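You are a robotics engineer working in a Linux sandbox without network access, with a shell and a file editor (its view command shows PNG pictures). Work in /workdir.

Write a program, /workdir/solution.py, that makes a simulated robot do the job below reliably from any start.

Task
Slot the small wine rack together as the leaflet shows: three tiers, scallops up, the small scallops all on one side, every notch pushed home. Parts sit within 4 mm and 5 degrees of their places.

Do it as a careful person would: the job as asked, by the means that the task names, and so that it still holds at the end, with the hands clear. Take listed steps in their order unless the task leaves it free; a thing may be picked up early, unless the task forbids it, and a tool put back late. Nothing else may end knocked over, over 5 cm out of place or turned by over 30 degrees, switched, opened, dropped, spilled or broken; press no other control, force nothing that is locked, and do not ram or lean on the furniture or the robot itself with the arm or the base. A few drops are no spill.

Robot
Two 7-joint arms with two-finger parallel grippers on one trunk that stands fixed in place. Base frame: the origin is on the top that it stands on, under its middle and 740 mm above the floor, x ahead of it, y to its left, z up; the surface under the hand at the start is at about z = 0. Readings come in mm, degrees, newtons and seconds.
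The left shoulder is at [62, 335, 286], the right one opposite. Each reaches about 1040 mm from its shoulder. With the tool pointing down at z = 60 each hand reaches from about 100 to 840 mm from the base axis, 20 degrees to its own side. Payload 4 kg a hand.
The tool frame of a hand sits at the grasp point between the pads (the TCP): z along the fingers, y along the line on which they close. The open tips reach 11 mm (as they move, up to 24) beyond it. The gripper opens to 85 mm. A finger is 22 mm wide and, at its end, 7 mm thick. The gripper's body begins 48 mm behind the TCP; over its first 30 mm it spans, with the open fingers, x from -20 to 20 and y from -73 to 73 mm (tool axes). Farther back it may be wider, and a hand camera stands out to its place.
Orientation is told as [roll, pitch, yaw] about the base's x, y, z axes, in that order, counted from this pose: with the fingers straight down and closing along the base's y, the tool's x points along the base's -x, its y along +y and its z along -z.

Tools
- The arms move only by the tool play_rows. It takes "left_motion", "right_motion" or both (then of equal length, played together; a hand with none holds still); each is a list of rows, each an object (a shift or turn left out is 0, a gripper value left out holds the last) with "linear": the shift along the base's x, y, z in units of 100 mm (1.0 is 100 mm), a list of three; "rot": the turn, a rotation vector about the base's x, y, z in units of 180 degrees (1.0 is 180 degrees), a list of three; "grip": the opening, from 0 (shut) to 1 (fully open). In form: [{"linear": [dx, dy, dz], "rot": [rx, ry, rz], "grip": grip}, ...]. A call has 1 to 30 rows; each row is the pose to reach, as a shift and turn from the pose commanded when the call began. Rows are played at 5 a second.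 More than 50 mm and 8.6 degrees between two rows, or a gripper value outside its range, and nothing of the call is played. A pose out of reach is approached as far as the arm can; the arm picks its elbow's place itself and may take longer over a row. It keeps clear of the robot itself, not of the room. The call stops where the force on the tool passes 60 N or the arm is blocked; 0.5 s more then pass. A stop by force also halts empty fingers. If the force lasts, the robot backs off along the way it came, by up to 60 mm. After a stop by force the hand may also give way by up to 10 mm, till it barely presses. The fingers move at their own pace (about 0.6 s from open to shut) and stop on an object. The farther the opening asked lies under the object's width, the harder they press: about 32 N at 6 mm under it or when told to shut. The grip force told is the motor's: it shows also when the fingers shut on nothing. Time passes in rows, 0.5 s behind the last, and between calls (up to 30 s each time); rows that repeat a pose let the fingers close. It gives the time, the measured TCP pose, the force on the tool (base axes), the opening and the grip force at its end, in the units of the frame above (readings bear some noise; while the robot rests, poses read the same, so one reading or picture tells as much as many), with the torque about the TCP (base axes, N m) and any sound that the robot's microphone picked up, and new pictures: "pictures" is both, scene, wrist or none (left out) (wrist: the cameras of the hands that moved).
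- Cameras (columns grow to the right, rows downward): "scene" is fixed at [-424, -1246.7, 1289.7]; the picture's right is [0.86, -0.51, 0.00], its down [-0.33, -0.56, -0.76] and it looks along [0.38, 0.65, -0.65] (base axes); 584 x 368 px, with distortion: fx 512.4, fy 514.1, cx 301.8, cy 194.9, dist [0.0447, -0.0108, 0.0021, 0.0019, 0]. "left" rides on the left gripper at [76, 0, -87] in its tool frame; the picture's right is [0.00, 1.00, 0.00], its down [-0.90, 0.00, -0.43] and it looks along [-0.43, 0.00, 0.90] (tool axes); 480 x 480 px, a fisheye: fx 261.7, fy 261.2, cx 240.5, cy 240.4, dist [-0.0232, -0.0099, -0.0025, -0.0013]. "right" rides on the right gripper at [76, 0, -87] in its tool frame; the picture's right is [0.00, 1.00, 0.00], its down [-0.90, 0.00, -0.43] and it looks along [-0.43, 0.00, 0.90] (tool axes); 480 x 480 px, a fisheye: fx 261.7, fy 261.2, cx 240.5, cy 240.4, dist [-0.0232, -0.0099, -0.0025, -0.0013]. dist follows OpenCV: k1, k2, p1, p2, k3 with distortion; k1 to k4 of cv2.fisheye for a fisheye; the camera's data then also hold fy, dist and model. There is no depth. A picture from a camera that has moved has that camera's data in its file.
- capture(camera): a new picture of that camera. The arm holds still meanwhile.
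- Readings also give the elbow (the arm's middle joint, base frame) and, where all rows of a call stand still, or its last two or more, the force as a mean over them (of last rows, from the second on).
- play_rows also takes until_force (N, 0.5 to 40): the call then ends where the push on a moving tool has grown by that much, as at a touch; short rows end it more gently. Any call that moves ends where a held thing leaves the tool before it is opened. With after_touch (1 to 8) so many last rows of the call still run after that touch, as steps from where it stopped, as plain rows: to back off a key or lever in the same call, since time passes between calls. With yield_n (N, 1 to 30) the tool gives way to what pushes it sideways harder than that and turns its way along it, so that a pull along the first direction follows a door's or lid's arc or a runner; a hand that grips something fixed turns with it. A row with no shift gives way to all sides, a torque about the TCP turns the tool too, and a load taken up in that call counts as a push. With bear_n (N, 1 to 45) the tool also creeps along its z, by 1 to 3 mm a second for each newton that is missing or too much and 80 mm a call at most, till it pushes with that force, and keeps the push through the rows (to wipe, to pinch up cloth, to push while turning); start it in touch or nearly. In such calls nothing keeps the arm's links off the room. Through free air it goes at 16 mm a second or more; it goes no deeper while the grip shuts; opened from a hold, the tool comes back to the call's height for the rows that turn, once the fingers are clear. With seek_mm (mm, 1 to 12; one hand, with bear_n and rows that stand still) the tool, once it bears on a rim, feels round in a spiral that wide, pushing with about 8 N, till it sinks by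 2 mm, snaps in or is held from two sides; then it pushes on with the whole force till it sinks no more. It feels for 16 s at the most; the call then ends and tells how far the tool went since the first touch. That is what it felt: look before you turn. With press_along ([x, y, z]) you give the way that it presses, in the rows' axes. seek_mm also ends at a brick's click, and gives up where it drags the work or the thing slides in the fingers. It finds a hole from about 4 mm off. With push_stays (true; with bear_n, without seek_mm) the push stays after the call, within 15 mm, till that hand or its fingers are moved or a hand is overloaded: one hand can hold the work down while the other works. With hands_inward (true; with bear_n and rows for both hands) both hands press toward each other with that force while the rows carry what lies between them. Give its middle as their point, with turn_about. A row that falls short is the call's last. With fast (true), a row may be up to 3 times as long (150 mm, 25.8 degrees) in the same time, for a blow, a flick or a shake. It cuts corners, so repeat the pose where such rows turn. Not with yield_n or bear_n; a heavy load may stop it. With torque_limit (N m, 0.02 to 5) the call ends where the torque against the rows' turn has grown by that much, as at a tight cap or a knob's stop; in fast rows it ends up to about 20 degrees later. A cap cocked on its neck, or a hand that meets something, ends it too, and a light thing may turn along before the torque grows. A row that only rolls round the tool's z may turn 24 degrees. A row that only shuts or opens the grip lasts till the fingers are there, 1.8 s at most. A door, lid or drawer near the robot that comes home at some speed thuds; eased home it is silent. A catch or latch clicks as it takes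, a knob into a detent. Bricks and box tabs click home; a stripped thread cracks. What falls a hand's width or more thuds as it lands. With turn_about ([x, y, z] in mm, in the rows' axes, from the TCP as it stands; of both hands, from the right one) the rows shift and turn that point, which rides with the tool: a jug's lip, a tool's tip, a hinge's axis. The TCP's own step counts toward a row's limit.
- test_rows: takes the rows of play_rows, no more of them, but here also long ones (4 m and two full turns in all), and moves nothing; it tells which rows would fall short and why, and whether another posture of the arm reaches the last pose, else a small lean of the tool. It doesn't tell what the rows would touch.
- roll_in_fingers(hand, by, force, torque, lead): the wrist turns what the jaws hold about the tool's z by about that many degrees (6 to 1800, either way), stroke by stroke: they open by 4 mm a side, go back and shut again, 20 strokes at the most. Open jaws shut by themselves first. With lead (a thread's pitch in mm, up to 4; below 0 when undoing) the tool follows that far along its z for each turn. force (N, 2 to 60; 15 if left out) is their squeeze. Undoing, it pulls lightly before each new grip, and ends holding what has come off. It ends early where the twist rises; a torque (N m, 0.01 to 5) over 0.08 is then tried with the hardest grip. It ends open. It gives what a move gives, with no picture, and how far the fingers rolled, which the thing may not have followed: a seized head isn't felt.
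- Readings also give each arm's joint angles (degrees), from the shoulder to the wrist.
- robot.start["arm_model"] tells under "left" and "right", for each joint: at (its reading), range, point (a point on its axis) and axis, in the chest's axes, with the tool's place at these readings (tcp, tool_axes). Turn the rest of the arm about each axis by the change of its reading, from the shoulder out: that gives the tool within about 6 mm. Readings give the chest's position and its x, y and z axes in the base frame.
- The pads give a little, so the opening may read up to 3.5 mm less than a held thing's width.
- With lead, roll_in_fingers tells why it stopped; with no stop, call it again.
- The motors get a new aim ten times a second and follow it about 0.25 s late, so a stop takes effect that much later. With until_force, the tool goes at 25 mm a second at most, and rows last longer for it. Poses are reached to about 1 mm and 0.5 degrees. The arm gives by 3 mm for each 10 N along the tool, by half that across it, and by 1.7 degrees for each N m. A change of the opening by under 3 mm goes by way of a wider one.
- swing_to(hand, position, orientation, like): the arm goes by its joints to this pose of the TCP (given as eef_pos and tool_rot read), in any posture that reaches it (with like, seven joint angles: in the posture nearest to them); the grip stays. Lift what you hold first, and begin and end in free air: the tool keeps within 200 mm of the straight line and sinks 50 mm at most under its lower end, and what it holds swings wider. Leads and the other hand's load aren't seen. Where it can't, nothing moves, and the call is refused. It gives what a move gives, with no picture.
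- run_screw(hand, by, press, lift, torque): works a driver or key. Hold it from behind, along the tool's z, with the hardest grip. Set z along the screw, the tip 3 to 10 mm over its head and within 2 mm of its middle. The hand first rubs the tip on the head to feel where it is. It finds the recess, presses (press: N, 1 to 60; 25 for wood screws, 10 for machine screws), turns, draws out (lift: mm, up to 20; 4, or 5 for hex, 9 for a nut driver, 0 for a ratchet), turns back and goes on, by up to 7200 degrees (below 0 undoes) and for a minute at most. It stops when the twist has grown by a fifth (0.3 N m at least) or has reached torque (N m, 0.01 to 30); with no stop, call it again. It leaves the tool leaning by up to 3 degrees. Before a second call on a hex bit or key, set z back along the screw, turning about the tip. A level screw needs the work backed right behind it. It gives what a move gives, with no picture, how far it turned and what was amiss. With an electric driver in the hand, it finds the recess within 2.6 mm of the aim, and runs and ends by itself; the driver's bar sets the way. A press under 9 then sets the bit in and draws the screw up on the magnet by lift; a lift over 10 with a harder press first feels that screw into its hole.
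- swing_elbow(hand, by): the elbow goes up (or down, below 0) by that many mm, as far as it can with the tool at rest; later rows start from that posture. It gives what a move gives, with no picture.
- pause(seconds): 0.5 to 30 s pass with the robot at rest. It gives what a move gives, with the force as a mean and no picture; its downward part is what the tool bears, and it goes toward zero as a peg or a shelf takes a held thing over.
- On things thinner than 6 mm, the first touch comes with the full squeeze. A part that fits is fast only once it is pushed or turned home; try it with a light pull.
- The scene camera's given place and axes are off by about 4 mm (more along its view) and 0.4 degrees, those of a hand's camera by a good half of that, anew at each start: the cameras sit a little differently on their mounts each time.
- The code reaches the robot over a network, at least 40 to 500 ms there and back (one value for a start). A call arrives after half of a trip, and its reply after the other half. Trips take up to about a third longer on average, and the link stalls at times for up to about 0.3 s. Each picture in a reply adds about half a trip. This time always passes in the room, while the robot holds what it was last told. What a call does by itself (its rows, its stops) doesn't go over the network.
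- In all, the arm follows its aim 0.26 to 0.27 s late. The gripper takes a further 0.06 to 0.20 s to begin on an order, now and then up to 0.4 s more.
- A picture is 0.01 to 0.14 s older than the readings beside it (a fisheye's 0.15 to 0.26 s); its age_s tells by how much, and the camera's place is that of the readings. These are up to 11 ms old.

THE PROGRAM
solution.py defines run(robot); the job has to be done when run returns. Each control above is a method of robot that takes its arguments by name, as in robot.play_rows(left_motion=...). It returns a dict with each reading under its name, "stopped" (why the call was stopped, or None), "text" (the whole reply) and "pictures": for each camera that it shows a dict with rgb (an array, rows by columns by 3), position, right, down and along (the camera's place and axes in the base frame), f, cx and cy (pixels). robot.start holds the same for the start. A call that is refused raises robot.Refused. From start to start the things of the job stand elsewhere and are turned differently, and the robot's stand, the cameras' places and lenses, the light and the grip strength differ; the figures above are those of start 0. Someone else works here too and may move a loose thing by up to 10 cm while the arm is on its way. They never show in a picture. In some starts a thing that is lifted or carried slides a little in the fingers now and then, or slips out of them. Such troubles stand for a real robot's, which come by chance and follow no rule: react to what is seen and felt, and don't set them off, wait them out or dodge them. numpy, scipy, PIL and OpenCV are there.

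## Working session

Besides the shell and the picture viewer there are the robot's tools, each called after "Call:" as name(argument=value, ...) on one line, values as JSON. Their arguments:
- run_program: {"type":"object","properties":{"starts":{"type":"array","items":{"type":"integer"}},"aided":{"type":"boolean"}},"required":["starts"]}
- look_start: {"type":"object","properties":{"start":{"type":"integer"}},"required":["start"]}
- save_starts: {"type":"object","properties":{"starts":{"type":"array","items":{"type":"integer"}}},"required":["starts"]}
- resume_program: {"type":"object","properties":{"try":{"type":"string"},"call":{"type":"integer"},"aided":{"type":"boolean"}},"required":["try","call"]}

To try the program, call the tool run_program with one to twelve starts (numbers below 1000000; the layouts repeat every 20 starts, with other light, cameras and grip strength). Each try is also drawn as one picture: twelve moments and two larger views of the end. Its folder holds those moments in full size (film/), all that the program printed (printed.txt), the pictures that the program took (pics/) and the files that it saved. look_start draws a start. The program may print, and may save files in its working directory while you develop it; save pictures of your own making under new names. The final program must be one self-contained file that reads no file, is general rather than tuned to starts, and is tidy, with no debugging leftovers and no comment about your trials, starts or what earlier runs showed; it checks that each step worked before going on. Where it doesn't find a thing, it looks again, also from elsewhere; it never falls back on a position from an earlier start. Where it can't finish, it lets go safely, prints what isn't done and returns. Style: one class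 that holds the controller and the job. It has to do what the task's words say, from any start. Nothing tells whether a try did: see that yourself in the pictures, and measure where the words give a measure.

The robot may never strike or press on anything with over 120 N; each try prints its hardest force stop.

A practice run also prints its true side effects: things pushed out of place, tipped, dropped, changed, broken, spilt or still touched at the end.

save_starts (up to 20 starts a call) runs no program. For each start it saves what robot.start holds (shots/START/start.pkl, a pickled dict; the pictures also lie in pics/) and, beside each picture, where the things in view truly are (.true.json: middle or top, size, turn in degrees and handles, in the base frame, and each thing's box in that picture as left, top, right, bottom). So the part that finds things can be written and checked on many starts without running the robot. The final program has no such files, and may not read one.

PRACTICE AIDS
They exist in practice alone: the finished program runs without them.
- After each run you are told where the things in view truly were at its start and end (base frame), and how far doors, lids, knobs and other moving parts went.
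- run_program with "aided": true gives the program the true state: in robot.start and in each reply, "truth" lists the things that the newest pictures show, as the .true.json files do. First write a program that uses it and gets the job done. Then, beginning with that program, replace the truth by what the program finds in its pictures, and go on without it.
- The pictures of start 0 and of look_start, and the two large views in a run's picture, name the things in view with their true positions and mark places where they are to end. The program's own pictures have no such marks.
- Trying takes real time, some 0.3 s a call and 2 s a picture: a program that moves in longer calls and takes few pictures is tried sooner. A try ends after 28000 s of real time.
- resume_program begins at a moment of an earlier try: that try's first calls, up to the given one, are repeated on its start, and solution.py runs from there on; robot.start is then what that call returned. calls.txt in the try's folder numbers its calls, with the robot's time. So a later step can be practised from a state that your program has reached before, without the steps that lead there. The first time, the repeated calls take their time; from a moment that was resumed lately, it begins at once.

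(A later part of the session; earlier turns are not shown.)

View /workdir/view/a.png

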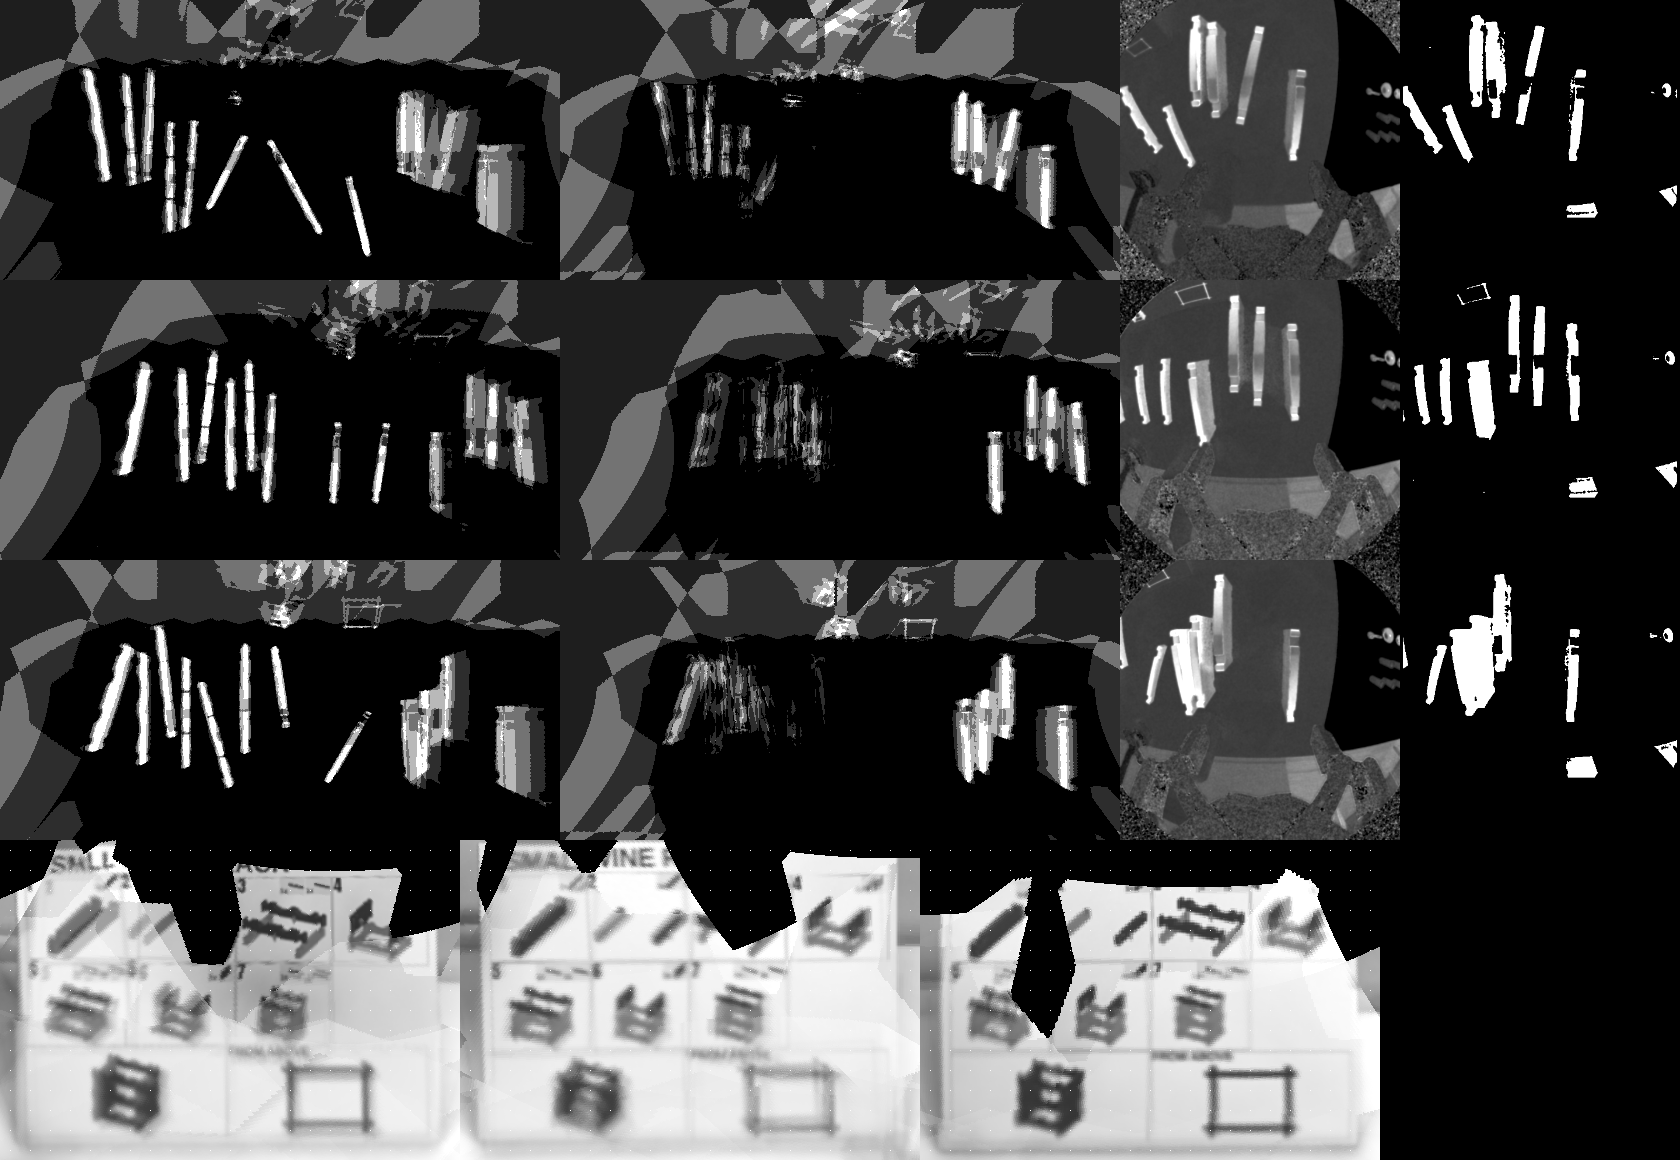

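```bash
cd /workdir/dev; ls; ls src ../runs; cat src/00_head.py src/10_motion.py
```

```text
base.py
cam.py
e1.py
e2.py
e3.py
e4.py
layouts.py
off.py
rec.py
src
t1.py
t2.py
t3.py
t4.py
t5.py
t6.py
t7.py
t8.py
t9.py
vt.py
../runs:
002_start1
003_start0
004_start3
005_start3
006_start0
006_start1
006_start10
006_start2
006_start4
006_start5
006_start6
006_start7
006_start8
006_start9

src:
00_head.py
10_motion.py
20_vision.py
30_survey.py
"""Slot the small wine rack together with two arms, guided by the hand cameras and by touch."""
from types import SimpleNamespace as Record

import cv2
import numpy as np
from scipy.spatial.transform import Rotation

HANDS = ("left", "right")

# Boards, in mm.  A board's own frame: x along it, y across it, z up from the middle of its lower edge.
THICK = 18.0
NOTCH_WIDTH, NOTCH_DEPTH, NOTCH_INSET, LEAD_IN, CORNER = 19.4, 11.0, 24.0, 0.7, 5.0
SCALLOP_AT = 48.0
BOARDS = {  # length, height, notched below, scallop (half width, depth)
    "foot": (205.0, 33.6, False, None),
    "side": (205.0, 101.6, True, None),
    "neck": (272.0, 43.6, True, (16.7, 14.0)),
    "bottle": (272.0, 43.6, True, (35.8, 20.0)),
}

# Hands.
SHOULDERS = {"left": np.array([60.0, 330.0, 286.0]), "right": np.array([60.0, -330.0, 286.0])}
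UPPER_ARM, FOREARM, WRIST_TO_TCP, FULL_OPENING = 421.0, 314.5, 309.5, 85.0
TOOL_DOWN = np.diag([-1.0, 1.0, -1.0])
LENS_AT = np.array([75.85, 0.0, -87.0])
LENS_AXES = np.array([[0.0, -0.9026, -0.4305], [1.0, 0.0, 0.0], [0.0, -0.4305, 0.9026]])
SURVEY_HEIGHT, SURVEY_STEP = 300.0, 118.0


def frame(axes=np.eye(3), origin=(0.0, 0.0, 0.0)):
    pose = np.eye(4)
    pose[:3, :3], pose[:3, 3] = axes, origin
    return pose


def turn(axis, degrees):
    return Rotation.from_euler(axis, degrees, degrees=True).as_matrix()


def upright(x, y, yaw, z=0.0):
    return frame(turn("z", yaw), (x, y, z))


def tool_pose(x, y, z, yaw, tilt=0.0):
    """The tool pointing down, then tilted about the line on which its fingers close."""
    return frame(turn("z", yaw) @ TOOL_DOWN @ turn("y", -tilt), (x, y, z))


def twist(values):
    """The pose for a shift (mm) and a rotation vector (degrees)."""
    return frame(Rotation.from_rotvec(values[3:], degrees=True).as_matrix(), values[:3])


def untwist(pose):
    return np.r_[pose[:3, 3], Rotation.from_matrix(pose[:3, :3]).as_rotvec(degrees=True)]


def inverse(pose):
    return frame(pose[:3, :3].T, -pose[:3, :3].T @ pose[:3, 3])


def apply(pose, points):
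    return np.asarray(points, float) @ pose[:3, :3].T + pose[:3, 3]


def yaw_of(pose):
    return np.degrees(np.arctan2(pose[1, 0], pose[0, 0]))


def wrap(angle, period=360.0):
    return (angle + period / 2) % period - period / 2


def corners(xs, ys, zs):
    return np.array([(x, y, z) for x in xs for y in ys for z in zs], float)


    # ------------------------------------------------------------------ readings and plain moves

    def tool(self, hand):
        return frame(turn("xyz", self.state[hand + "_tool_rot"]) @ TOOL_DOWN, self.state[hand + "_eef_pos"])

    def opening(self, hand):
        return float(self.state[hand + "_grip_width"])

    def play(self, paths, opening=None, rest=0, **options):
        """Play a list of tool poses for each hand named, then rest; tell why it stopped, if it did."""
        count = max(len(path) for path in paths.values()) + rest
        paths = {hand: list(path) + [path[-1]] * (count - len(path)) for hand, path in paths.items()}
        origins = {hand: self.tool(hand) for hand in paths}
        pictures = options.pop("pictures", None)
        done = 0
        while done < count:
            size = min(30, count - done)
            for path in paths.values():
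                turns = [np.linalg.norm(untwist(inverse(a) @ b)[3:])
                         for a, b in zip(path[done:done + size], path[done + 1:done + size])]
                size = min(size, 1 + int((np.cumsum(turns) < 150).sum()))
            motions = {}
            for hand, path in paths.items():
                rows = []
                for pose in path[done:done + size]:
                    spin = Rotation.from_matrix(pose[:3, :3] @ origins[hand][:3, :3].T).as_rotvec(degrees=True)
                    rows.append({"linear": ((pose - origins[hand])[:3, 3] / 100).tolist(), "rot": (spin / 180).tolist()})
                    if opening is not None:
                        rows[-1]["grip"] = float(np.clip(opening / FULL_OPENING, 0, 1))
                motions[hand + "_motion"] = rows
                origins[hand] = path[done + size - 1]
            done += size
            if pictures and done == count:
                options["pictures"] = pictures
            self.state = self.robot.play_rows(**motions, **options)
            if self.state["stopped"]:
                return self.state["stopped"]
        return None

    @staticmethod
    def paced(poses, step=46.0, degrees=8.0):
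        """Rows along a list of nearby poses, starting and ending gently."""
        moves = np.array([untwist(inverse(a) @ b) for a, b in zip(poses, poses[1:])])
        cost = np.maximum(np.linalg.norm(moves[:, :3], axis=1) / step, np.linalg.norm(moves[:, 3:], axis=1) / degrees)
        marks = np.r_[0, np.cumsum(cost + 1e-9)]
        speeds = [1.0]
        while sum(speeds) < marks[-1] or (len(speeds) == 1 and marks[-1] > 0.3):
            count = len(speeds) + 1
            speeds = [min(1.0, 0.5 * (i + 1), 0.2 + 0.4 * (count - 1 - i)) for i in range(count)]
        rows = []
        for mark in np.cumsum(speeds) / sum(speeds) * marks[-1]:
            i = min(np.searchsorted(marks, mark) - 1, len(moves) - 1)
            rows.append(poses[i] @ twist(moves[i] * (mark - marks[i]) / (marks[i + 1] - marks[i])))
        return rows

    def move(self, hand, goal, step=46.0, **options):
        """A short straight move."""
        return self.play({hand: self.paced([self.tool(hand), goal], step)}, **options)

    def set_fingers(self, hand, opening):
        self.play({hand: [self.tool(hand)]}, opening=opening, rest=1)

    def look(self, hand):
        """The picture that came with the last move, or else a new one."""
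        pictures = self.state.get("pictures") or {}
        picture = pictures.pop(hand, None) or self.robot.capture(camera=hand)["pictures"][hand]
        return self.make_view(hand, picture)

    # ------------------------------------------------------------------ what the arms can reach

    @staticmethod
    def wrist_from_shoulder(hand, pose):
        return pose[:3, 3] - WRIST_TO_TCP * pose[:3, 2] - SHOULDERS[hand]

    @staticmethod
    def heading(pose):
        """The tool's yaw, told by the line on which the fingers close."""
        return np.degrees(np.arctan2(-pose[0, 1], pose[1, 1]))

    def bearing(self, hand, pose):
        offset = self.wrist_from_shoulder(hand, pose)
        return np.degrees(np.arctan2(offset[1], offset[0]))

    def winding(self, hand, pose):
        """How far the last wrist joint is wound at this pose: its travel runs from about 0 to 360 degrees."""
        return (self.bearing(hand, pose) - self.heading(pose)) % 360

    def route(self, hand, goal, height):
        """Tool poses up to this height, across with the wrist wound the way it can go, and down to the goal."""
        start = self.tool(hand)
        last_joint = self.state[hand + "_joint angles"][6]
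        wound = 180 + (last_joint if hand == "left" else -last_joint)
        wound += wrap(self.winding(hand, start) - wound)
        yaws = np.array([self.bearing(hand, start) - wound, self.bearing(hand, goal) - self.winding(hand, goal)])
        leans = [turn("z", -yaw) @ pose[:3, :3] for yaw, pose in zip(yaws, (start, goal))]
        lean = Rotation.from_matrix(leans[0].T @ leans[1]).as_rotvec()
        span = np.linalg.norm((goal - start)[:2, 3])
        across = []
        for share in np.linspace(0, 1, 2 + int(max(span / 25, abs(yaws[1] - yaws[0]) / 10))):
            axes = turn("z", yaws @ (1 - share, share)) @ leans[0] @ Rotation.from_rotvec(lean * share).as_matrix()
            pose = frame(axes, np.r_[(start + share * (goal - start))[:2, 3], height])
            offset = self.wrist_from_shoulder(hand, pose)
            radius, least = np.hypot(*offset[:2]), np.sqrt(max(258.0 ** 2 - offset[2] ** 2, 150.0 ** 2))
            if radius < least and 0 < share < 1:
                pose[:2, 3] += offset[:2] * (least / radius - 1)
            across.append(pose)
        return [start] + across + [goal]
```

```bash
cd /workdir/dev; cat src/20_vision.py src/30_survey.py; cat e4.py rec.py off.py
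```

```text
    # ------------------------------------------------------------------ board models

    @staticmethod
    def outline(kind):
        """The board's outline in its x-z plane, counter-clockwise."""
        length, height, notched_below, scallop = BOARDS[kind]
        end = length / 2
        inner, outer = end - NOTCH_INSET - NOTCH_WIDTH / 2, end - NOTCH_INSET + NOTCH_WIDTH / 2
        notch = [(inner - LEAD_IN, 0), (inner, LEAD_IN), (inner, NOTCH_DEPTH),
                 (outer, NOTCH_DEPTH), (outer, LEAD_IN), (outer + LEAD_IN, 0)]
        half = (notch if notched_below else []) + [(end, 0), (end, height - CORNER), (end - CORNER, height)]
        half += [(x, height - z) for x, z in reversed(notch)]
        if scallop:
            width, depth = scallop
            radius = (width ** 2 + depth ** 2) / (2 * depth)
            arc = np.linspace(1, -1, 15) * np.arcsin(width / radius)
            half += [(SCALLOP_AT + radius * np.sin(a), height - depth + radius * (1 - np.cos(a))) for a in arc]
        return np.array(half + [(-x, z) for x, z in reversed(half)], float)

    def make_shape(self, kind):
        """Points on a board's edges with the faces that meet there, and a raster of its outline."""
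        length, height = BOARDS[kind][:2]
        ring = self.outline(kind)
        steps = np.roll(ring, -1, axis=0) - ring
        sizes = np.linalg.norm(steps, axis=1)
        along = np.c_[steps[:, 0], 0 * sizes, steps[:, 1]] / sizes[:, None]
        normals = np.c_[along[:, 2], 0 * sizes, -along[:, 0]]
        across = np.array([0.0, 1.0, 0.0])
        rows = []
        for i, (x, z) in enumerate(ring):
            vertex = np.array([x, 0.0, z])
            count = int(np.ceil(sizes[i] / 7.0)) if sizes[i] > 2 else 0
            for k in range(count):
                for side in (-1, 1):
                    point = vertex + along[i] * sizes[i] * (k + 0.5) / count + side * across * THICK / 2
                    rows.append((point, along[i], normals[i], side * across))
            if normals[i] @ normals[i - 1] < 0.9:
                rows += [(vertex + y * across, across, normals[i - 1], normals[i]) for y in (-5.0, 0.0, 5.0)]
        points, tangents, first, second = (np.array(column) for column in zip(*rows))
        raster = np.zeros((int(height * 4) + 1, int(length * 4) + 1), np.uint8)
        cv2.fillPoly(raster, [np.round((ring + (length / 2, 0)) * 4).astype(np.int32)], 1)
        raster = cv2.erode(raster, np.ones((3, 3), np.uint8), borderValue=0) > 0
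        grid = corners(np.linspace(-length / 2 + 3, length / 2 - 3, int(length / 6)), (0,),
                       np.linspace(3, height - 3, min(8, int(height / 6))))
        body = grid[raster[(grid[:, 2] * 4).astype(int), ((grid[:, 0] + length / 2) * 4).astype(int)]]
        low, high = np.array([-length / 2, -THICK / 2, 0]), np.array([length / 2, THICK / 2, height])
        return Record(length=length, height=height, points=points, tangents=tangents, first=first,
                      second=second, raster=raster, body=body, low=low, high=high)

    def hidden_by(self, kind, pose, eye, points):
        """Which points lie behind this board, seen from the eye."""
        shape = self.shapes[kind]
        back = inverse(pose)
        starts = apply(back, points)
        rays = apply(back, eye) - starts
        distance = np.linalg.norm(rays, axis=1)
        rays = rays / distance[:, None] + 1e-9
        near, far = (shape.low + 0.2 - starts) / rays, (shape.high - 0.2 - starts) / rays
        enter = np.maximum(np.minimum(near, far).max(axis=1), 0.6)
        leave = np.minimum(np.maximum(near, far).min(axis=1), distance)
        hidden = enter < leave
        depths = enter[hidden, None] + (leave - enter)[hidden, None] * np.linspace(0, 1, 16)
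        inside = starts[hidden, None] + rays[hidden, None] * depths[..., None]
        cells = shape.raster[(inside[..., 2] * 4).astype(int), ((inside[..., 0] + shape.length / 2) * 4).astype(int)]
        hidden[hidden] = cells.any(axis=1)
        return hidden

    # ------------------------------------------------------------------ pictures

    def make_view(self, hand, picture):
        """A hand camera's picture with its wood mask and the pixels that the gripper leaves free."""
        view = Record(hand=hand, tool=self.tool(hand), image=np.asarray(picture["rgb"], np.float32),
                      focal=np.array([picture["f"], picture["fy"]]), centre=np.array([picture["cx"], picture["cy"]]),
                      dist=np.asarray(picture["dist"], float))
        opening = self.opening(hand)
        free = np.zeros(view.image.shape[:2], np.uint8)
        cv2.circle(free, tuple(int(c) for c in view.centre), int(view.focal[0]), 1, -1)
        free[:3] = free[-3:] = free[:, :3] = free[:, -3:] = 0
        lens = frame(LENS_AXES, LENS_AT) @ self.mount[hand]
        for solid in self.gripper_solids(opening):
            dense = (solid[:, None, None] + np.linspace(0, 1, 5)[:, None] * (solid - solid[:, None])[:, :, None])
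            pixels = self.to_pixels(view, apply(inverse(lens), dense.reshape(-1, 3)))
            cv2.fillConvexPoly(free, cv2.convexHull(np.round(pixels).astype(np.int32)), 0)
        view.free = cv2.erode(free, np.ones((5, 5), np.uint8)) > 0
        smooth = cv2.GaussianBlur(view.image, (0, 0), 0.8) + 4.0
        light = smooth.sum(axis=2)
        bright = view.free & (light > np.percentile(light[view.free], 70))
        redness = np.log(smooth[..., 0] / smooth[..., 1])
        view.redness = redness - np.median(redness[bright])
        view.light = light / np.median(light[bright])
        view.wood = (view.redness > 0.12) & view.free
        view.white = float(np.median(light[bright])) / 3
        return view

    @staticmethod
    def finger_tip(opening):
        """How far the finger tips reach beyond the TCP."""
        return np.sqrt(57.2 ** 2 - (opening / 2 - 5.5) ** 2) - 33.0

    def gripper_solids(self, opening):
        """Convex pieces, as corner points in the tool frame, that hide the scene from the hand's camera."""
        half, tip = opening / 2, self.finger_tip(opening)
        solids = [corners((-14, 14), (-30, 30), (-47, -80))]
        for side in (-1, 1):
            solids.append(corners((-12, 12), (side * half, side * (half + 13)), (tip - 38, tip + 1)))
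            solids.append(np.r_[corners((-16, 16), (side * half, side * (half + 30)), (tip - 40,)),
                                corners((-21, 21), (side * 6, side * 74), (-78,))])
        return solids

    @staticmethod
    def to_pixels(view, points):
        """Fisheye projection of points given in the camera's own frame."""
        radius = np.hypot(points[..., 0], points[..., 1]) + 1e-9
        angle = np.minimum(np.arctan2(radius, points[..., 2]), 1.45)
        bent = angle * np.polyval(np.r_[view.dist[::-1], 1.0], angle ** 2)
        return points[..., :2] * (bent / radius)[..., None] * view.focal + view.centre

    def camera(self, view):
        return view.tool @ frame(LENS_AXES, LENS_AT) @ self.mount[view.hand]

    def project(self, view, points):
        return self.to_pixels(view, apply(inverse(self.camera(view)), points))

    @staticmethod
    def lookup(mask, pixels):
        """The values of a mask at these pixels; nothing outside the picture."""
        cells = np.round(pixels).astype(int)
        columns, rows = np.clip(cells[..., 0], 0, mask.shape[1] - 1), np.clip(cells[..., 1], 0, mask.shape[0] - 1)
        return mask[rows, columns] * ((columns == cells[..., 0]) & (rows == cells[..., 1]))

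    @staticmethod
    def pose_in(part, view):
        """Where a part is in this view: a held part's pose is kept in the tool frame."""
        return view.tool @ part.pose if part.held else part.pose

    # ------------------------------------------------------------------ fitting boards to edges

    def find_edges(self, view, part, others, reach):
        """Match the part's visible edges to the picture, up to reach pixels from where they are expected."""
        shape, pose = self.shapes[part.kind], self.pose_in(part, view)
        eye = self.camera(view)[:3, 3]
        sight = apply(inverse(pose), eye) - shape.points
        sight /= np.linalg.norm(sight, axis=1)[:, None]
        facing = np.c_[(sight * shape.first).sum(axis=1), (sight * shape.second).sum(axis=1)]
        rim = facing.min(axis=1) < 0.04
        points = apply(pose, shape.points)
        pixels = self.project(view, points)
        keep = (facing.max(axis=1) > 0.1) & self.lookup(view.free, pixels)
        if reach > 3.5:
            keep &= rim
        for other in others:
            if keep.any():
                keep[keep] = ~self.hidden_by(other.kind, self.pose_in(other, view), eye, points[keep])
        if keep.sum() < 4:
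            return None
        points, pixels, rim = points[keep], pixels[keep], rim[keep]
        tangents = self.project(view, points + 0.5 * shape.tangents[keep] @ pose[:3, :3].T) - pixels
        stretch = np.linalg.norm(tangents, axis=1)
        tangents /= stretch[:, None] + 1e-9
        normals = np.c_[-tangents[:, 1], tangents[:, 0]]
        outward = self.project(view, points + 0.3 * (shape.first + shape.second)[keep] @ pose[:3, :3].T) - pixels
        normals *= np.where((outward * normals).sum(axis=1) < 0, -1, 1)[:, None]

        offsets = np.arange(-reach - 1.5, reach + 1.6, 0.5)
        strips = (pixels[:, None] + offsets[:, None] * normals[:, None]).astype(np.float32)
        profile = sum(cv2.remap(view.image, strips + np.float32(k * tangents[:, None]), None, cv2.INTER_LINEAR)
                      for k in (-1.0, 0.0, 1.0)) / (3 * view.white)
        change = profile[:, 4:] + profile[:, 3:-1] - profile[:, 1:-3] - profile[:, :-4]
        slope = np.linalg.norm(change, axis=2) / 5.2
        offsets = offsets[2:-2]
        peak = (slope[:, 1:-1] >= slope[:, :-2]) & (slope[:, 1:-1] > slope[:, 2:])
        if reach > 3.5:
            peak &= change[:, 1:-1].sum(axis=2) > 0
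        merit = peak * slope[:, 1:-1] * np.exp(-0.5 * (offsets[1:-1] / (0.8 * reach)) ** 2)
        best, rows = merit.argmax(axis=1) + 1, np.arange(len(points))
        before, strength, after = slope[rows, best - 1], slope[rows, best], slope[rows, best + 1]
        offset = offsets[best] + 0.25 * (after - before) / np.maximum(2 * strength - before - after, 1e-6)
        found = pixels + offset[:, None] * normals
        good = (merit.max(axis=1) > 0) & (strength > 0.015) & (stretch * np.linalg.norm(points - eye, axis=1) > 30)
        good &= self.lookup(view.free, found) & (self.lookup(view.redness, found - 2 * normals) > 0.06)
        clear = rim & (self.lookup(view.redness, found + 3 * normals) < 0.08)
        weight = np.where(clear, 1.0, 0.25) * np.minimum(1.0, strength / 0.08) ** 2
        return Record(view=view, part=part, points=shape.points[keep][good], normals=normals[good], found=found[good],
                      weight=weight[good], clear=clear[good], expected=len(points))

    def linearise(self, edges):
        """Residuals in pixels, and their slopes for a twist of the part and of the camera, each in its own frame."""
        view = edges.view
        relative = inverse(self.camera(view)) @ self.pose_in(edges.part, view)
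        seen = apply(relative, edges.points)
        pixels = self.to_pixels(view, seen)
        residual = ((edges.found - pixels) * edges.normals).sum(axis=1) - self.fringe[view.hand] * edges.clear
        slope = np.stack([((self.to_pixels(view, seen + 0.01 * unit) - pixels) * edges.normals).sum(axis=1) / 0.01
                          for unit in np.eye(3)], axis=1)
        own = slope @ relative[:3, :3]
        return (residual, np.c_[own, np.radians(np.cross(edges.points, own))],
                -np.c_[slope, np.radians(np.cross(seen, slope)), -1.0 * edges.clear])

    def fit(self, views, parts, scene, reaches, calibrate=False):
        """Refine the poses of parts (and the cameras' mounts) on the edges in these views.

        A part's give holds the spread allowed around its pose, per axis of its own frame."""
        starts = [part.pose.copy() for part in parts]
        size = 6 * len(parts) + 14
        camera_at = {hand: 6 * len(parts) + 7 * i for i, hand in enumerate(HANDS)}
        camera_give = np.array([2.0, 2.0, 2.0, 0.25, 0.25, 0.25, 0.3])
        for reach in reaches:
            matches = [(i, self.find_edges(view, part, scene, reach)) for view in views for i, part in enumerate(parts)]
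            matches = [(i, edges) for i, edges in matches if edges and len(edges.points)]
            for _ in range(3):
                normal, pull = np.zeros((size, size)), np.zeros(size)
                for i, edges in matches:
                    edges.residual, of_part, of_camera = self.linearise(edges)
                    weight = edges.weight / (1 + (edges.residual / (0.25 * reach)) ** 2) ** 2 / 0.5 ** 2
                    slopes = np.c_[of_part, of_camera * calibrate]
                    cells = np.r_[6 * i + np.arange(6), camera_at[edges.view.hand] + np.arange(7)]
                    normal[np.ix_(cells, cells)] += slopes.T @ (slopes * weight[:, None])
                    pull[cells] += slopes.T @ (edges.residual * weight)
                drift = [untwist(inverse(start) @ part.pose) for start, part in zip(starts, parts)]
                drift += [np.r_[untwist(self.mount[hand]), self.fringe[hand]] * calibrate for hand in HANDS]
                stiffness = np.concatenate([part.give for part in parts] + [camera_give] * 2) ** -2.0
                step = np.linalg.solve(normal + np.diag(stiffness), pull - stiffness * np.concatenate(drift))
                for i, part in enumerate(parts):
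                    part.pose = part.pose @ twist(step[6 * i:6 * i + 6])
                for hand, at in camera_at.items():
                    self.mount[hand] = self.mount[hand] @ twist(step[at:at + 6])
                    self.fringe[hand] += step[at + 6]
        spread = np.sqrt(np.diag(np.linalg.inv(normal + np.diag(stiffness))))
        for i, part in enumerate(parts):
            own = [edges for j, edges in matches if j == i]
            part.expected = sum(edges.expected for edges in own)
            part.match = sum((np.abs(edges.residual) < 0.8).sum() for edges in own) / max(part.expected, 1)
            part.spread = spread[6 * i:6 * i + 6]
        return matches

    # ------------------------------------------------------------------ finding things

    def table_reach(self, view):
        """How far to the left this view shows the table, and whether it shows the table's edge there."""
        eye = self.camera(view)[:3, 3]
        xs, ys = np.arange(140.0, 640.0, 8.0), np.arange(eye[1] - 40, eye[1] + 480, 3.0)
        pixels = self.project(view, corners(xs, ys, (0,))).reshape(len(xs), len(ys), 2)
        plain = view.free & ~(cv2.dilate(np.uint8(view.wood), np.ones((5, 5), np.uint8)) > 0)
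        light, usable = np.log(self.lookup(view.light, pixels) + 0.02), self.lookup(plain, pixels)
        usable = usable[:, 4:] & usable[:, :-4]
        rows = usable.sum(axis=0)
        drop = (np.clip(light[:, :-4] - light[:, 4:], -0.2, 0.2) * usable).sum(axis=0) / np.maximum(rows, 20)
        edges = np.flatnonzero((drop > 0.1) & (rows >= 8))
        if len(edges):
            return ys[edges[0] + drop[edges[0]:edges[0] + 5].argmax() + 2], True
        seen = np.flatnonzero(rows >= 20)
        return (ys[seen[-1]] if len(seen) else eye[1]), False

    def find_wall(self):
        """Move the left hand outward till it sees the table's left edge; a wall stands just beyond it."""
        views = [self.look("left")]
        reach, seen = self.table_reach(views[0])
        while not seen and len(views) < 5:
            goal = tool_pose(380, reach - 150, SURVEY_HEIGHT, 0)
            self.play({"left": self.paced(self.route("left", goal, SURVEY_HEIGHT))}, rest=2, pictures="wrist")
            views.append(self.look("left"))
            reach, seen = self.table_reach(views[-1])
        self.table_left = reach
        return views

    def sweep(self, stations):
        """Take both hands along the table, side by side, and look down at each station (x, step, yaw)."""
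        views = []
        for x, step, yaw in stations:
            left = self.table_left - 150 - SURVEY_STEP * step
            goals = tool_pose(x, left, SURVEY_HEIGHT, yaw), tool_pose(x, left - 4 * SURVEY_STEP, SURVEY_HEIGHT, yaw)
            self.play({hand: self.paced(self.route(hand, goal, SURVEY_HEIGHT)) for hand, goal in zip(HANDS, goals)},
                      rest=2, pictures="wrist")
            views += [self.look(hand) for hand in HANDS]
        return views

    def __init__(self, robot):
        self.robot=robot; self.state=dict(robot.start); self.state['pictures']=dict(robot.start['pictures'])
        self.shapes={k:self.make_shape(k) for k in BOARDS};self.mount={h:np.eye(4) for h in HANDS};self.fringe={h:-.4 for h in HANDS}
    def work(self):
        np.set_printoptions(precision=2,suppress=True,linewidth=200)
        V=[self.look('right')]+self.find_wall()
        V+=self.sweep([(280,1,-90)]+[(255,k,-180) for k in range(5)])
        print(self.table_left,self.state['time'])
        if abs(self.robot.start['left_eef_pos'][1]-373.7)<.5:
            h='right';G=tool_pose(350,-100,170,-90)
            self.play({'left':self.paced(self.route('left',tool_pose(255,350,300,-180),300))})
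            self.play({h:self.paced(self.route(h,G,300))},rest=1)
            def one(d,rest,tag):
                a=self.tool(h);self.play({h:[a@twist(np.array(d,float))]},rest=rest)
                print(tag,d,'moved',untwist(inverse(a)@self.tool(h)),'err',untwist(inverse(G)@self.tool(h)))
            for i in range(3): one([0]*6,0,'still')
            for k in(0,1,5):
                for sg in(1,1,1,-1,-1,-1): 
                    d=[0]*6;d[k]=sg*(.4 if k<3 else .15);one(d,1,'small')
            for i in range(4): one([0,0,6,0,0,0],1,'down')
            one([0]*6,0,'still')
def run(robot): Job(robot).work()


class Recorder:
    def __init__(self, robot):
        self.robot, self.Refused, self.start, self.log = robot, robot.Refused, robot.start, []
        self.keep("start", {}, robot.start)

    def keep(self, name, kw, r):
        c = {k: v for k, v in r.items() if k != "pictures"}
        c["pictures"] = {h: {a: (cv2.imencode(".png", b)[1] if a == "rgb" else b) for a, b in p.items()} for h, p in (r.get("pictures") or {}).items()}
        self.log.append((name, kw, c))

    def __getattr__(self, name):
        def call(**kw):
            r = getattr(self.robot, name)(**kw)
            self.keep(name, kw, r)
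            return r
        return call


plain_run = run


def run(robot):
    import pickle
    recorder = Recorder(robot)
    try:
        plain_run(recorder)
    finally:
        pickle.dump(recorder.log, open("log.pkl", "wb"))
from vt import *
import cam,glob
SRC=sorted(glob.glob('/workdir/dev/src/*.py'))
def source():
    return open(SRC[0]).read()+'class Job:\n'+''.join(open(f).read() for f in SRC[1:])
exec(source())
def blank(state=None):
    J=Job.__new__(Job);J.shapes={k:J.make_shape(k) for k in BOARDS};J.mount={h:np.eye(4) for h in HANDS};J.fringe={h:-.4 for h in HANDS};J.state=state
    return J
def load(path):
    L=pickle.load(open(path+'/log.pkl','rb'))
    for n,kw,c in L:
        for h,p in c['pictures'].items(): p['rgb']=cv2.imdecode(p['rgb'],1)
    return L
def survey_views(path,n=14):
    L=load(path);J=blank();V=[]
    for name,kw,c in L:
        if name!='capture': J.state=c
        for h in HANDS:
            if h in c['pictures']: V.append(J.make_view(h,c['pictures'][h]))
    return J,V
```

```bash
cd /workdir/dev; cat e3.py; cat vt.py cam.py; ls -t t*.py | head -3; cat $(ls -t t*.py | head -1)
```

```text
    def __init__(self, robot):
        self.robot=robot; self.state=dict(robot.start); self.state['pictures']=dict(robot.start['pictures'])
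        self.shapes={k:self.make_shape(k) for k in BOARDS};self.mount={h:np.eye(4) for h in HANDS};self.fringe={h:-.4 for h in HANDS}
    def show(self,h,tag):
        r=self.state
        print(tag,r['time'],r[h+'_eef_pos'],r[h+'_tool_rot'],'F',r[h+'_ft_force'],'M',r[h+'_moment'],'w',r[h+'_grip_width'],(r['stopped'] or '')[:60],[l for l in r['text'].split('\n') if 'sound' in l or 'heard' in l or 'click' in l],{k:v for k,v in r.items() if 'mean' in k or 'sound' in k})
    def work(self):
        import pickle
        np.set_printoptions(precision=2,suppress=True,linewidth=200)
        KIND={'low foot':'foot','tall side':'side','neck rail':'neck','bottle rail':'bottle'}
        STAND=np.array([9,9,.01,.001,.001,5])
        P=[Record(kind=KIND[t['name']],pose=upright(*t['centre'][:2],t['yaw']),held=False,give=STAND) for t in self.robot.start['truth'] if t['name'] in KIND]
        V=[self.look(h) for h in HANDS]
        T=lambda x,y,z,yaw,tilt=0:frame(turn('z',yaw)@TOOL_DOWN@turn('y',-tilt),(x,y,z))
        for a,b in(((300,420,300,-90),(300,-60,300,-90)),((255,540,300,-180),(255,-160,300,-180)),((255,400,300,-180),(255,-280,300,-180)),((255,260,300,-180),(255,-400,300,-180))):
            self.play({h:self.paced(self.route(h,T(*g),300)) for h,g in zip(HANDS,(a,b))},rest=2,pictures='wrist'); V+=[self.look(h) for h in HANDS];self.show('left','survey')
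        self.fit(V,P,P,(5,3,2,2),calibrate=True)
        for h in HANDS: print(h,untwist(self.mount[h]),self.fringe[h])
        keep=list(V)
        near=lambda k,y:min((p for p in P if p.kind==k),key=lambda p:abs(p.pose[1,3]-y))
        cx,cy=310,90
        def lifted(X,d): return frame(X[:3,:3],X[:3,3]+(0,0,d))
        def settle(h,G):
            for i in range(3):
                e=untwist(inverse(G)@self.tool(h));print('   err',e)
                if max(abs(e[:2]))<0.2 and abs(e[5])<0.08: break
                self.move(h,G,rest=1)
        def do(h,p,tilt,X,yaw,sup):
            H=self.shapes[p.kind].height
            if np.cos(np.radians(yaw_of(p.pose)))<0: p.pose=p.pose@frame(turn('z',180))
            grasp=frame(turn('z',-180)@TOOL_DOWN@turn('y',-tilt),(0,0,H+1))
            self.play({h:self.paced(self.route(h,lifted(p.pose@grasp,60),max(H+61,self.tool(h)[2,3])))},opening=28,rest=2,pictures='wrist')
            v=self.look(h);keep.append(v);old=p.pose.copy();p.give=STAND;self.fit([v],[p],P,(5,3,2));print(p.kind,'refit',untwist(inverse(old)@p.pose),p.match)
            self.move(h,lifted(p.pose@grasp,28));self.move(h,p.pose@grasp,step=12);self.set_fingers(h,0);self.show(h,'shut')
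            p.pose=inverse(self.tool(h))@p.pose;p.held=True;print('  in hand',untwist(p.pose@grasp))
            G=X@inverse(p.pose);dz=22 if sup else 0
            self.play({h:self.paced(self.route(h,lifted(G,dz+60),max(H+140,G[2,3]+dz+60)))},rest=2,pictures='wrist');vs=[self.look(h)]
            self.move(h,lifted(G,dz+12),rest=2,pictures='wrist');vs.append(self.look(h));keep.extend(vs)
            p.give=np.array([2,1,1,.3,1,1.])
            for v in vs+[vs]:
                old=[q.pose.copy() for q in [p]+sup]
                self.fit(v if isinstance(v,list) else [v],[p]+sup,P,(3,2,2))
                for q,o in zip([p]+sup,old):
                    print('  fit',q.kind,untwist(inverse(o)@q.pose),round(q.match,2),q.expected,q.spread)
                    if not isinstance(v,list) or q is p: q.pose=o
            if sup:
                ends=[]
                for q in sup:
                    a=self.shapes[q.kind].length/2-24;c=apply(q.pose,[(a,0,0),(-a,0,0)]);ends.append(c[np.linalg.norm((c-X[:3,3])[:,:2],axis=1).argmin()])
                d=ends[0]-ends[1];d*=np.sign(d@X[:3,0]);m=(ends[0]+ends[1])/2;print('  span',np.linalg.norm(d[:2]))
                X=upright(m[0],m[1],np.degrees(np.arctan2(d[1],d[0])),X[2,3])
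            G=X@inverse(p.pose)
            self.move(h,lifted(G,dz+3),step=6,rest=1);settle(h,lifted(G,dz+3))
            self.move(h,lifted(G,-4),step=5,until_force=6);self.show(h,'down');print('   left',untwist(inverse(G)@self.tool(h)))
            if sup:
                for f in(12,25):
                    self.play({h:[self.tool(h)]},rest=6,bear_n=f);self.show(h,'bear');print('   left',untwist(inverse(G)@self.tool(h)))
                self.move(h,lifted(self.tool(h),3),step=6,rest=2);self.show(h,'ease');print('   left',untwist(inverse(G)@self.tool(h)))
            p.pose=X.copy();p.held=False;p.give=np.array([9,9,.5,.3,.3,5])
            self.set_fingers(h,28);self.move(h,lifted(G,70),rest=2,pictures='wrist');v=self.look(h);keep.append(v)
            self.fit([v],[p],P,(3,2,2));print('  placed',untwist(inverse(X)@p.pose),p.match)
            p.give=STAND
        f1,f2,n,b,s1,s2=near('foot',56),near('foot',240),near('neck',383),near('bottle',335),near('side',-113),near('side',-173)
        self.play({'left':self.paced(self.route('left',T(255,480,300,-180),300))})
        do('right',f1,0,upright(cx+112,cy-20,90),0,[])
        do('right',f2,0,upright(cx-112,cy-20,90),0,[])
        self.play({'right':self.paced(self.route('right',T(255,-400,300,-180),300))})
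        do('left',b,15,upright(cx,cy-20-78.5,0,11.6),0,[f1,f2])
        do('left',n,15,upright(cx,cy-20+78.5,0,11.6),0,[f1,f2])
        self.play({'left':self.paced(self.route('left',T(255,480,300,-180),300))})
        do('right',s1,0,upright(cx+112,cy-20,90,33.6),0,[b,n])
        for v in keep: v.image=v.image.astype(np.uint8); del v.redness,v.light,v.wood
        pickle.dump((keep,P,self.mount),open('views.pkl','wb'))
def run(robot): Job(robot).work()
import numpy as np,cv2,pickle
from PIL import Image
np.set_printoptions(precision=2,suppress=True,linewidth=200)
KIND={'low foot':'foot','tall side':'side','neck rail':'neck','bottle rail':'bottle'}
def overlay(J,view,matches,k=2):
    im=cv2.resize((255*(view.image/255.)**0.7).astype(np.uint8),None,fx=k,fy=k,interpolation=cv2.INTER_CUBIC)
    cs,_=cv2.findContours(cv2.resize(view.free.astype(np.uint8),None,fx=k,fy=k,interpolation=0),cv2.RETR_LIST,1);cv2.drawContours(im,cs,-1,(255,255,0))
    for i,e in matches:
        if e.view is view:
            px=J.project(view,J.pose_in(e.part,view)[:3,:3].dot(e.points.T).T+J.pose_in(e.part,view)[:3,3])
            for p,r,c in zip(px,e.residual,e.clear):
                cv2.circle(im,tuple(np.round((p+.5)*k-.5).astype(int)),1,((0,255,0) if c else (0,200,255)) if abs(r)<0.8 else (255,0,255),-1)
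    return im
import numpy as np, cv2, pickle, json
from PIL import Image
def proj(p,X):
    X=np.asarray(X,float)
    A=np.array([p['right'],p['down'],p['along']],float)
    q=(X-np.array(p['position']))@A.T
    d=p['dist']
    if p['model']=='fisheye':
        r=np.hypot(q[...,0],q[...,1])+1e-9; t=np.arctan2(r,q[...,2]); t2=t*t
        td=t*(1+t2*(d[0]+t2*(d[1]+t2*(d[2]+t2*d[3]))))
        td=np.where(t>1.35,5,td)
        return np.stack([p['f']*td*q[...,0]/r+p['cx'],p['fy']*td*q[...,1]/r+p['cy']],-1)
    z=np.maximum(q[...,2],1e-3);x=q[...,0]/z;y=q[...,1]/z;r2=x*x+y*y
    k=1+d[0]*r2+d[1]*r2*r2+d[4]*r2**3
    k=np.where(r2>1.2,10,k)
    return np.stack([p['f']*(x*k+2*d[2]*x*y+d[3]*(r2+2*x*x))+p['cx'],p['fy']*(y*k+d[2]*(r2+2*y*y)+2*d[3]*x*y)+p['cy']],-1)
def rect(p,o,u,v,ur,vr,res,interp=cv2.INTER_CUBIC):
    a=np.arange(ur[0],ur[1],res)+res/2;b=np.arange(vr[0],vr[1],res)+res/2
    X=np.array(o,float)+a[None,:,None]*np.array(u,float)+b[:,None,None]*np.array(v,float)
    m=proj(p,X).astype(np.float32)
    return cv2.remap(p['rgb'],m[...,0],m[...,1],interp)
def gam(im,g=0.6): return (255*(im/255.)**g).astype(np.uint8)
def start(s): return pickle.load(open(f'/workdir/shots/{s}/start.pkl','rb'))
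def truth(s):
    T={}
    for c in ['scene','left','right']:
        for t in json.load(open(f'/workdir/shots/{s}/pics/000_{c}.true.json'))['things']:
            T[(t['name'],tuple(t['centre']))]=t
    return list(T.values())
t9.py
t8.py
t7.py
from off import *
rows=[];leaf=[]
for s in(0,6,10):
    J,V=survey_views(f'../runs/006_start{s}')
    xs,ys=np.arange(700,0,-2.5),np.arange(700,-700,-2.5)
    out=[]
    for z in(17,80):
        G=corners(xs,ys,(z,)).reshape(len(xs),len(ys),3);n=0;w=0
        for v in V:
            px=J.project(v,G);n=n+J.lookup(v.free,px);w=w+J.lookup(v.wood,px)*1
        out.append(np.where(n>1,np.clip(255-(n-w)*70,0,255),30).astype(np.uint8))
    v=V[-3];out.append(cv2.resize(np.clip(v.redness*500+60,0,255).astype(np.uint8),(280,280)));out.append(cv2.resize(v.wood.astype(np.uint8)*255,(280,280)))
    rows.append(np.hstack(out))
    t=[t for t in cam.truth(s) if t['name']=='leaflet'][0];X=upright(*t['centre'][:2],t['yaw']+90)
    us,ss=np.arange(230,-230,-1.),np.arange(310,-10,-1.);a=np.radians(27)
    G=apply(X,np.stack(np.broadcast_arrays(-96.5+ss[:,None]*np.sin(a),us[None],ss[:,None]*np.cos(a)),-1));acc=0;n=0
    for v in V:
        px=J.project(v,G);f=J.lookup(v.free,px);acc=acc+f*J.lookup(v.light,px);n=n+f
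    im=np.clip(acc/np.maximum(n,1)*255,0,255).astype(np.uint8);im[10::20,10::20]=255;leaf.append(im)
Image.fromarray(np.vstack(rows+[np.hstack(leaf+[np.zeros((320,300),np.uint8)])])).save('../view/a.png')
```

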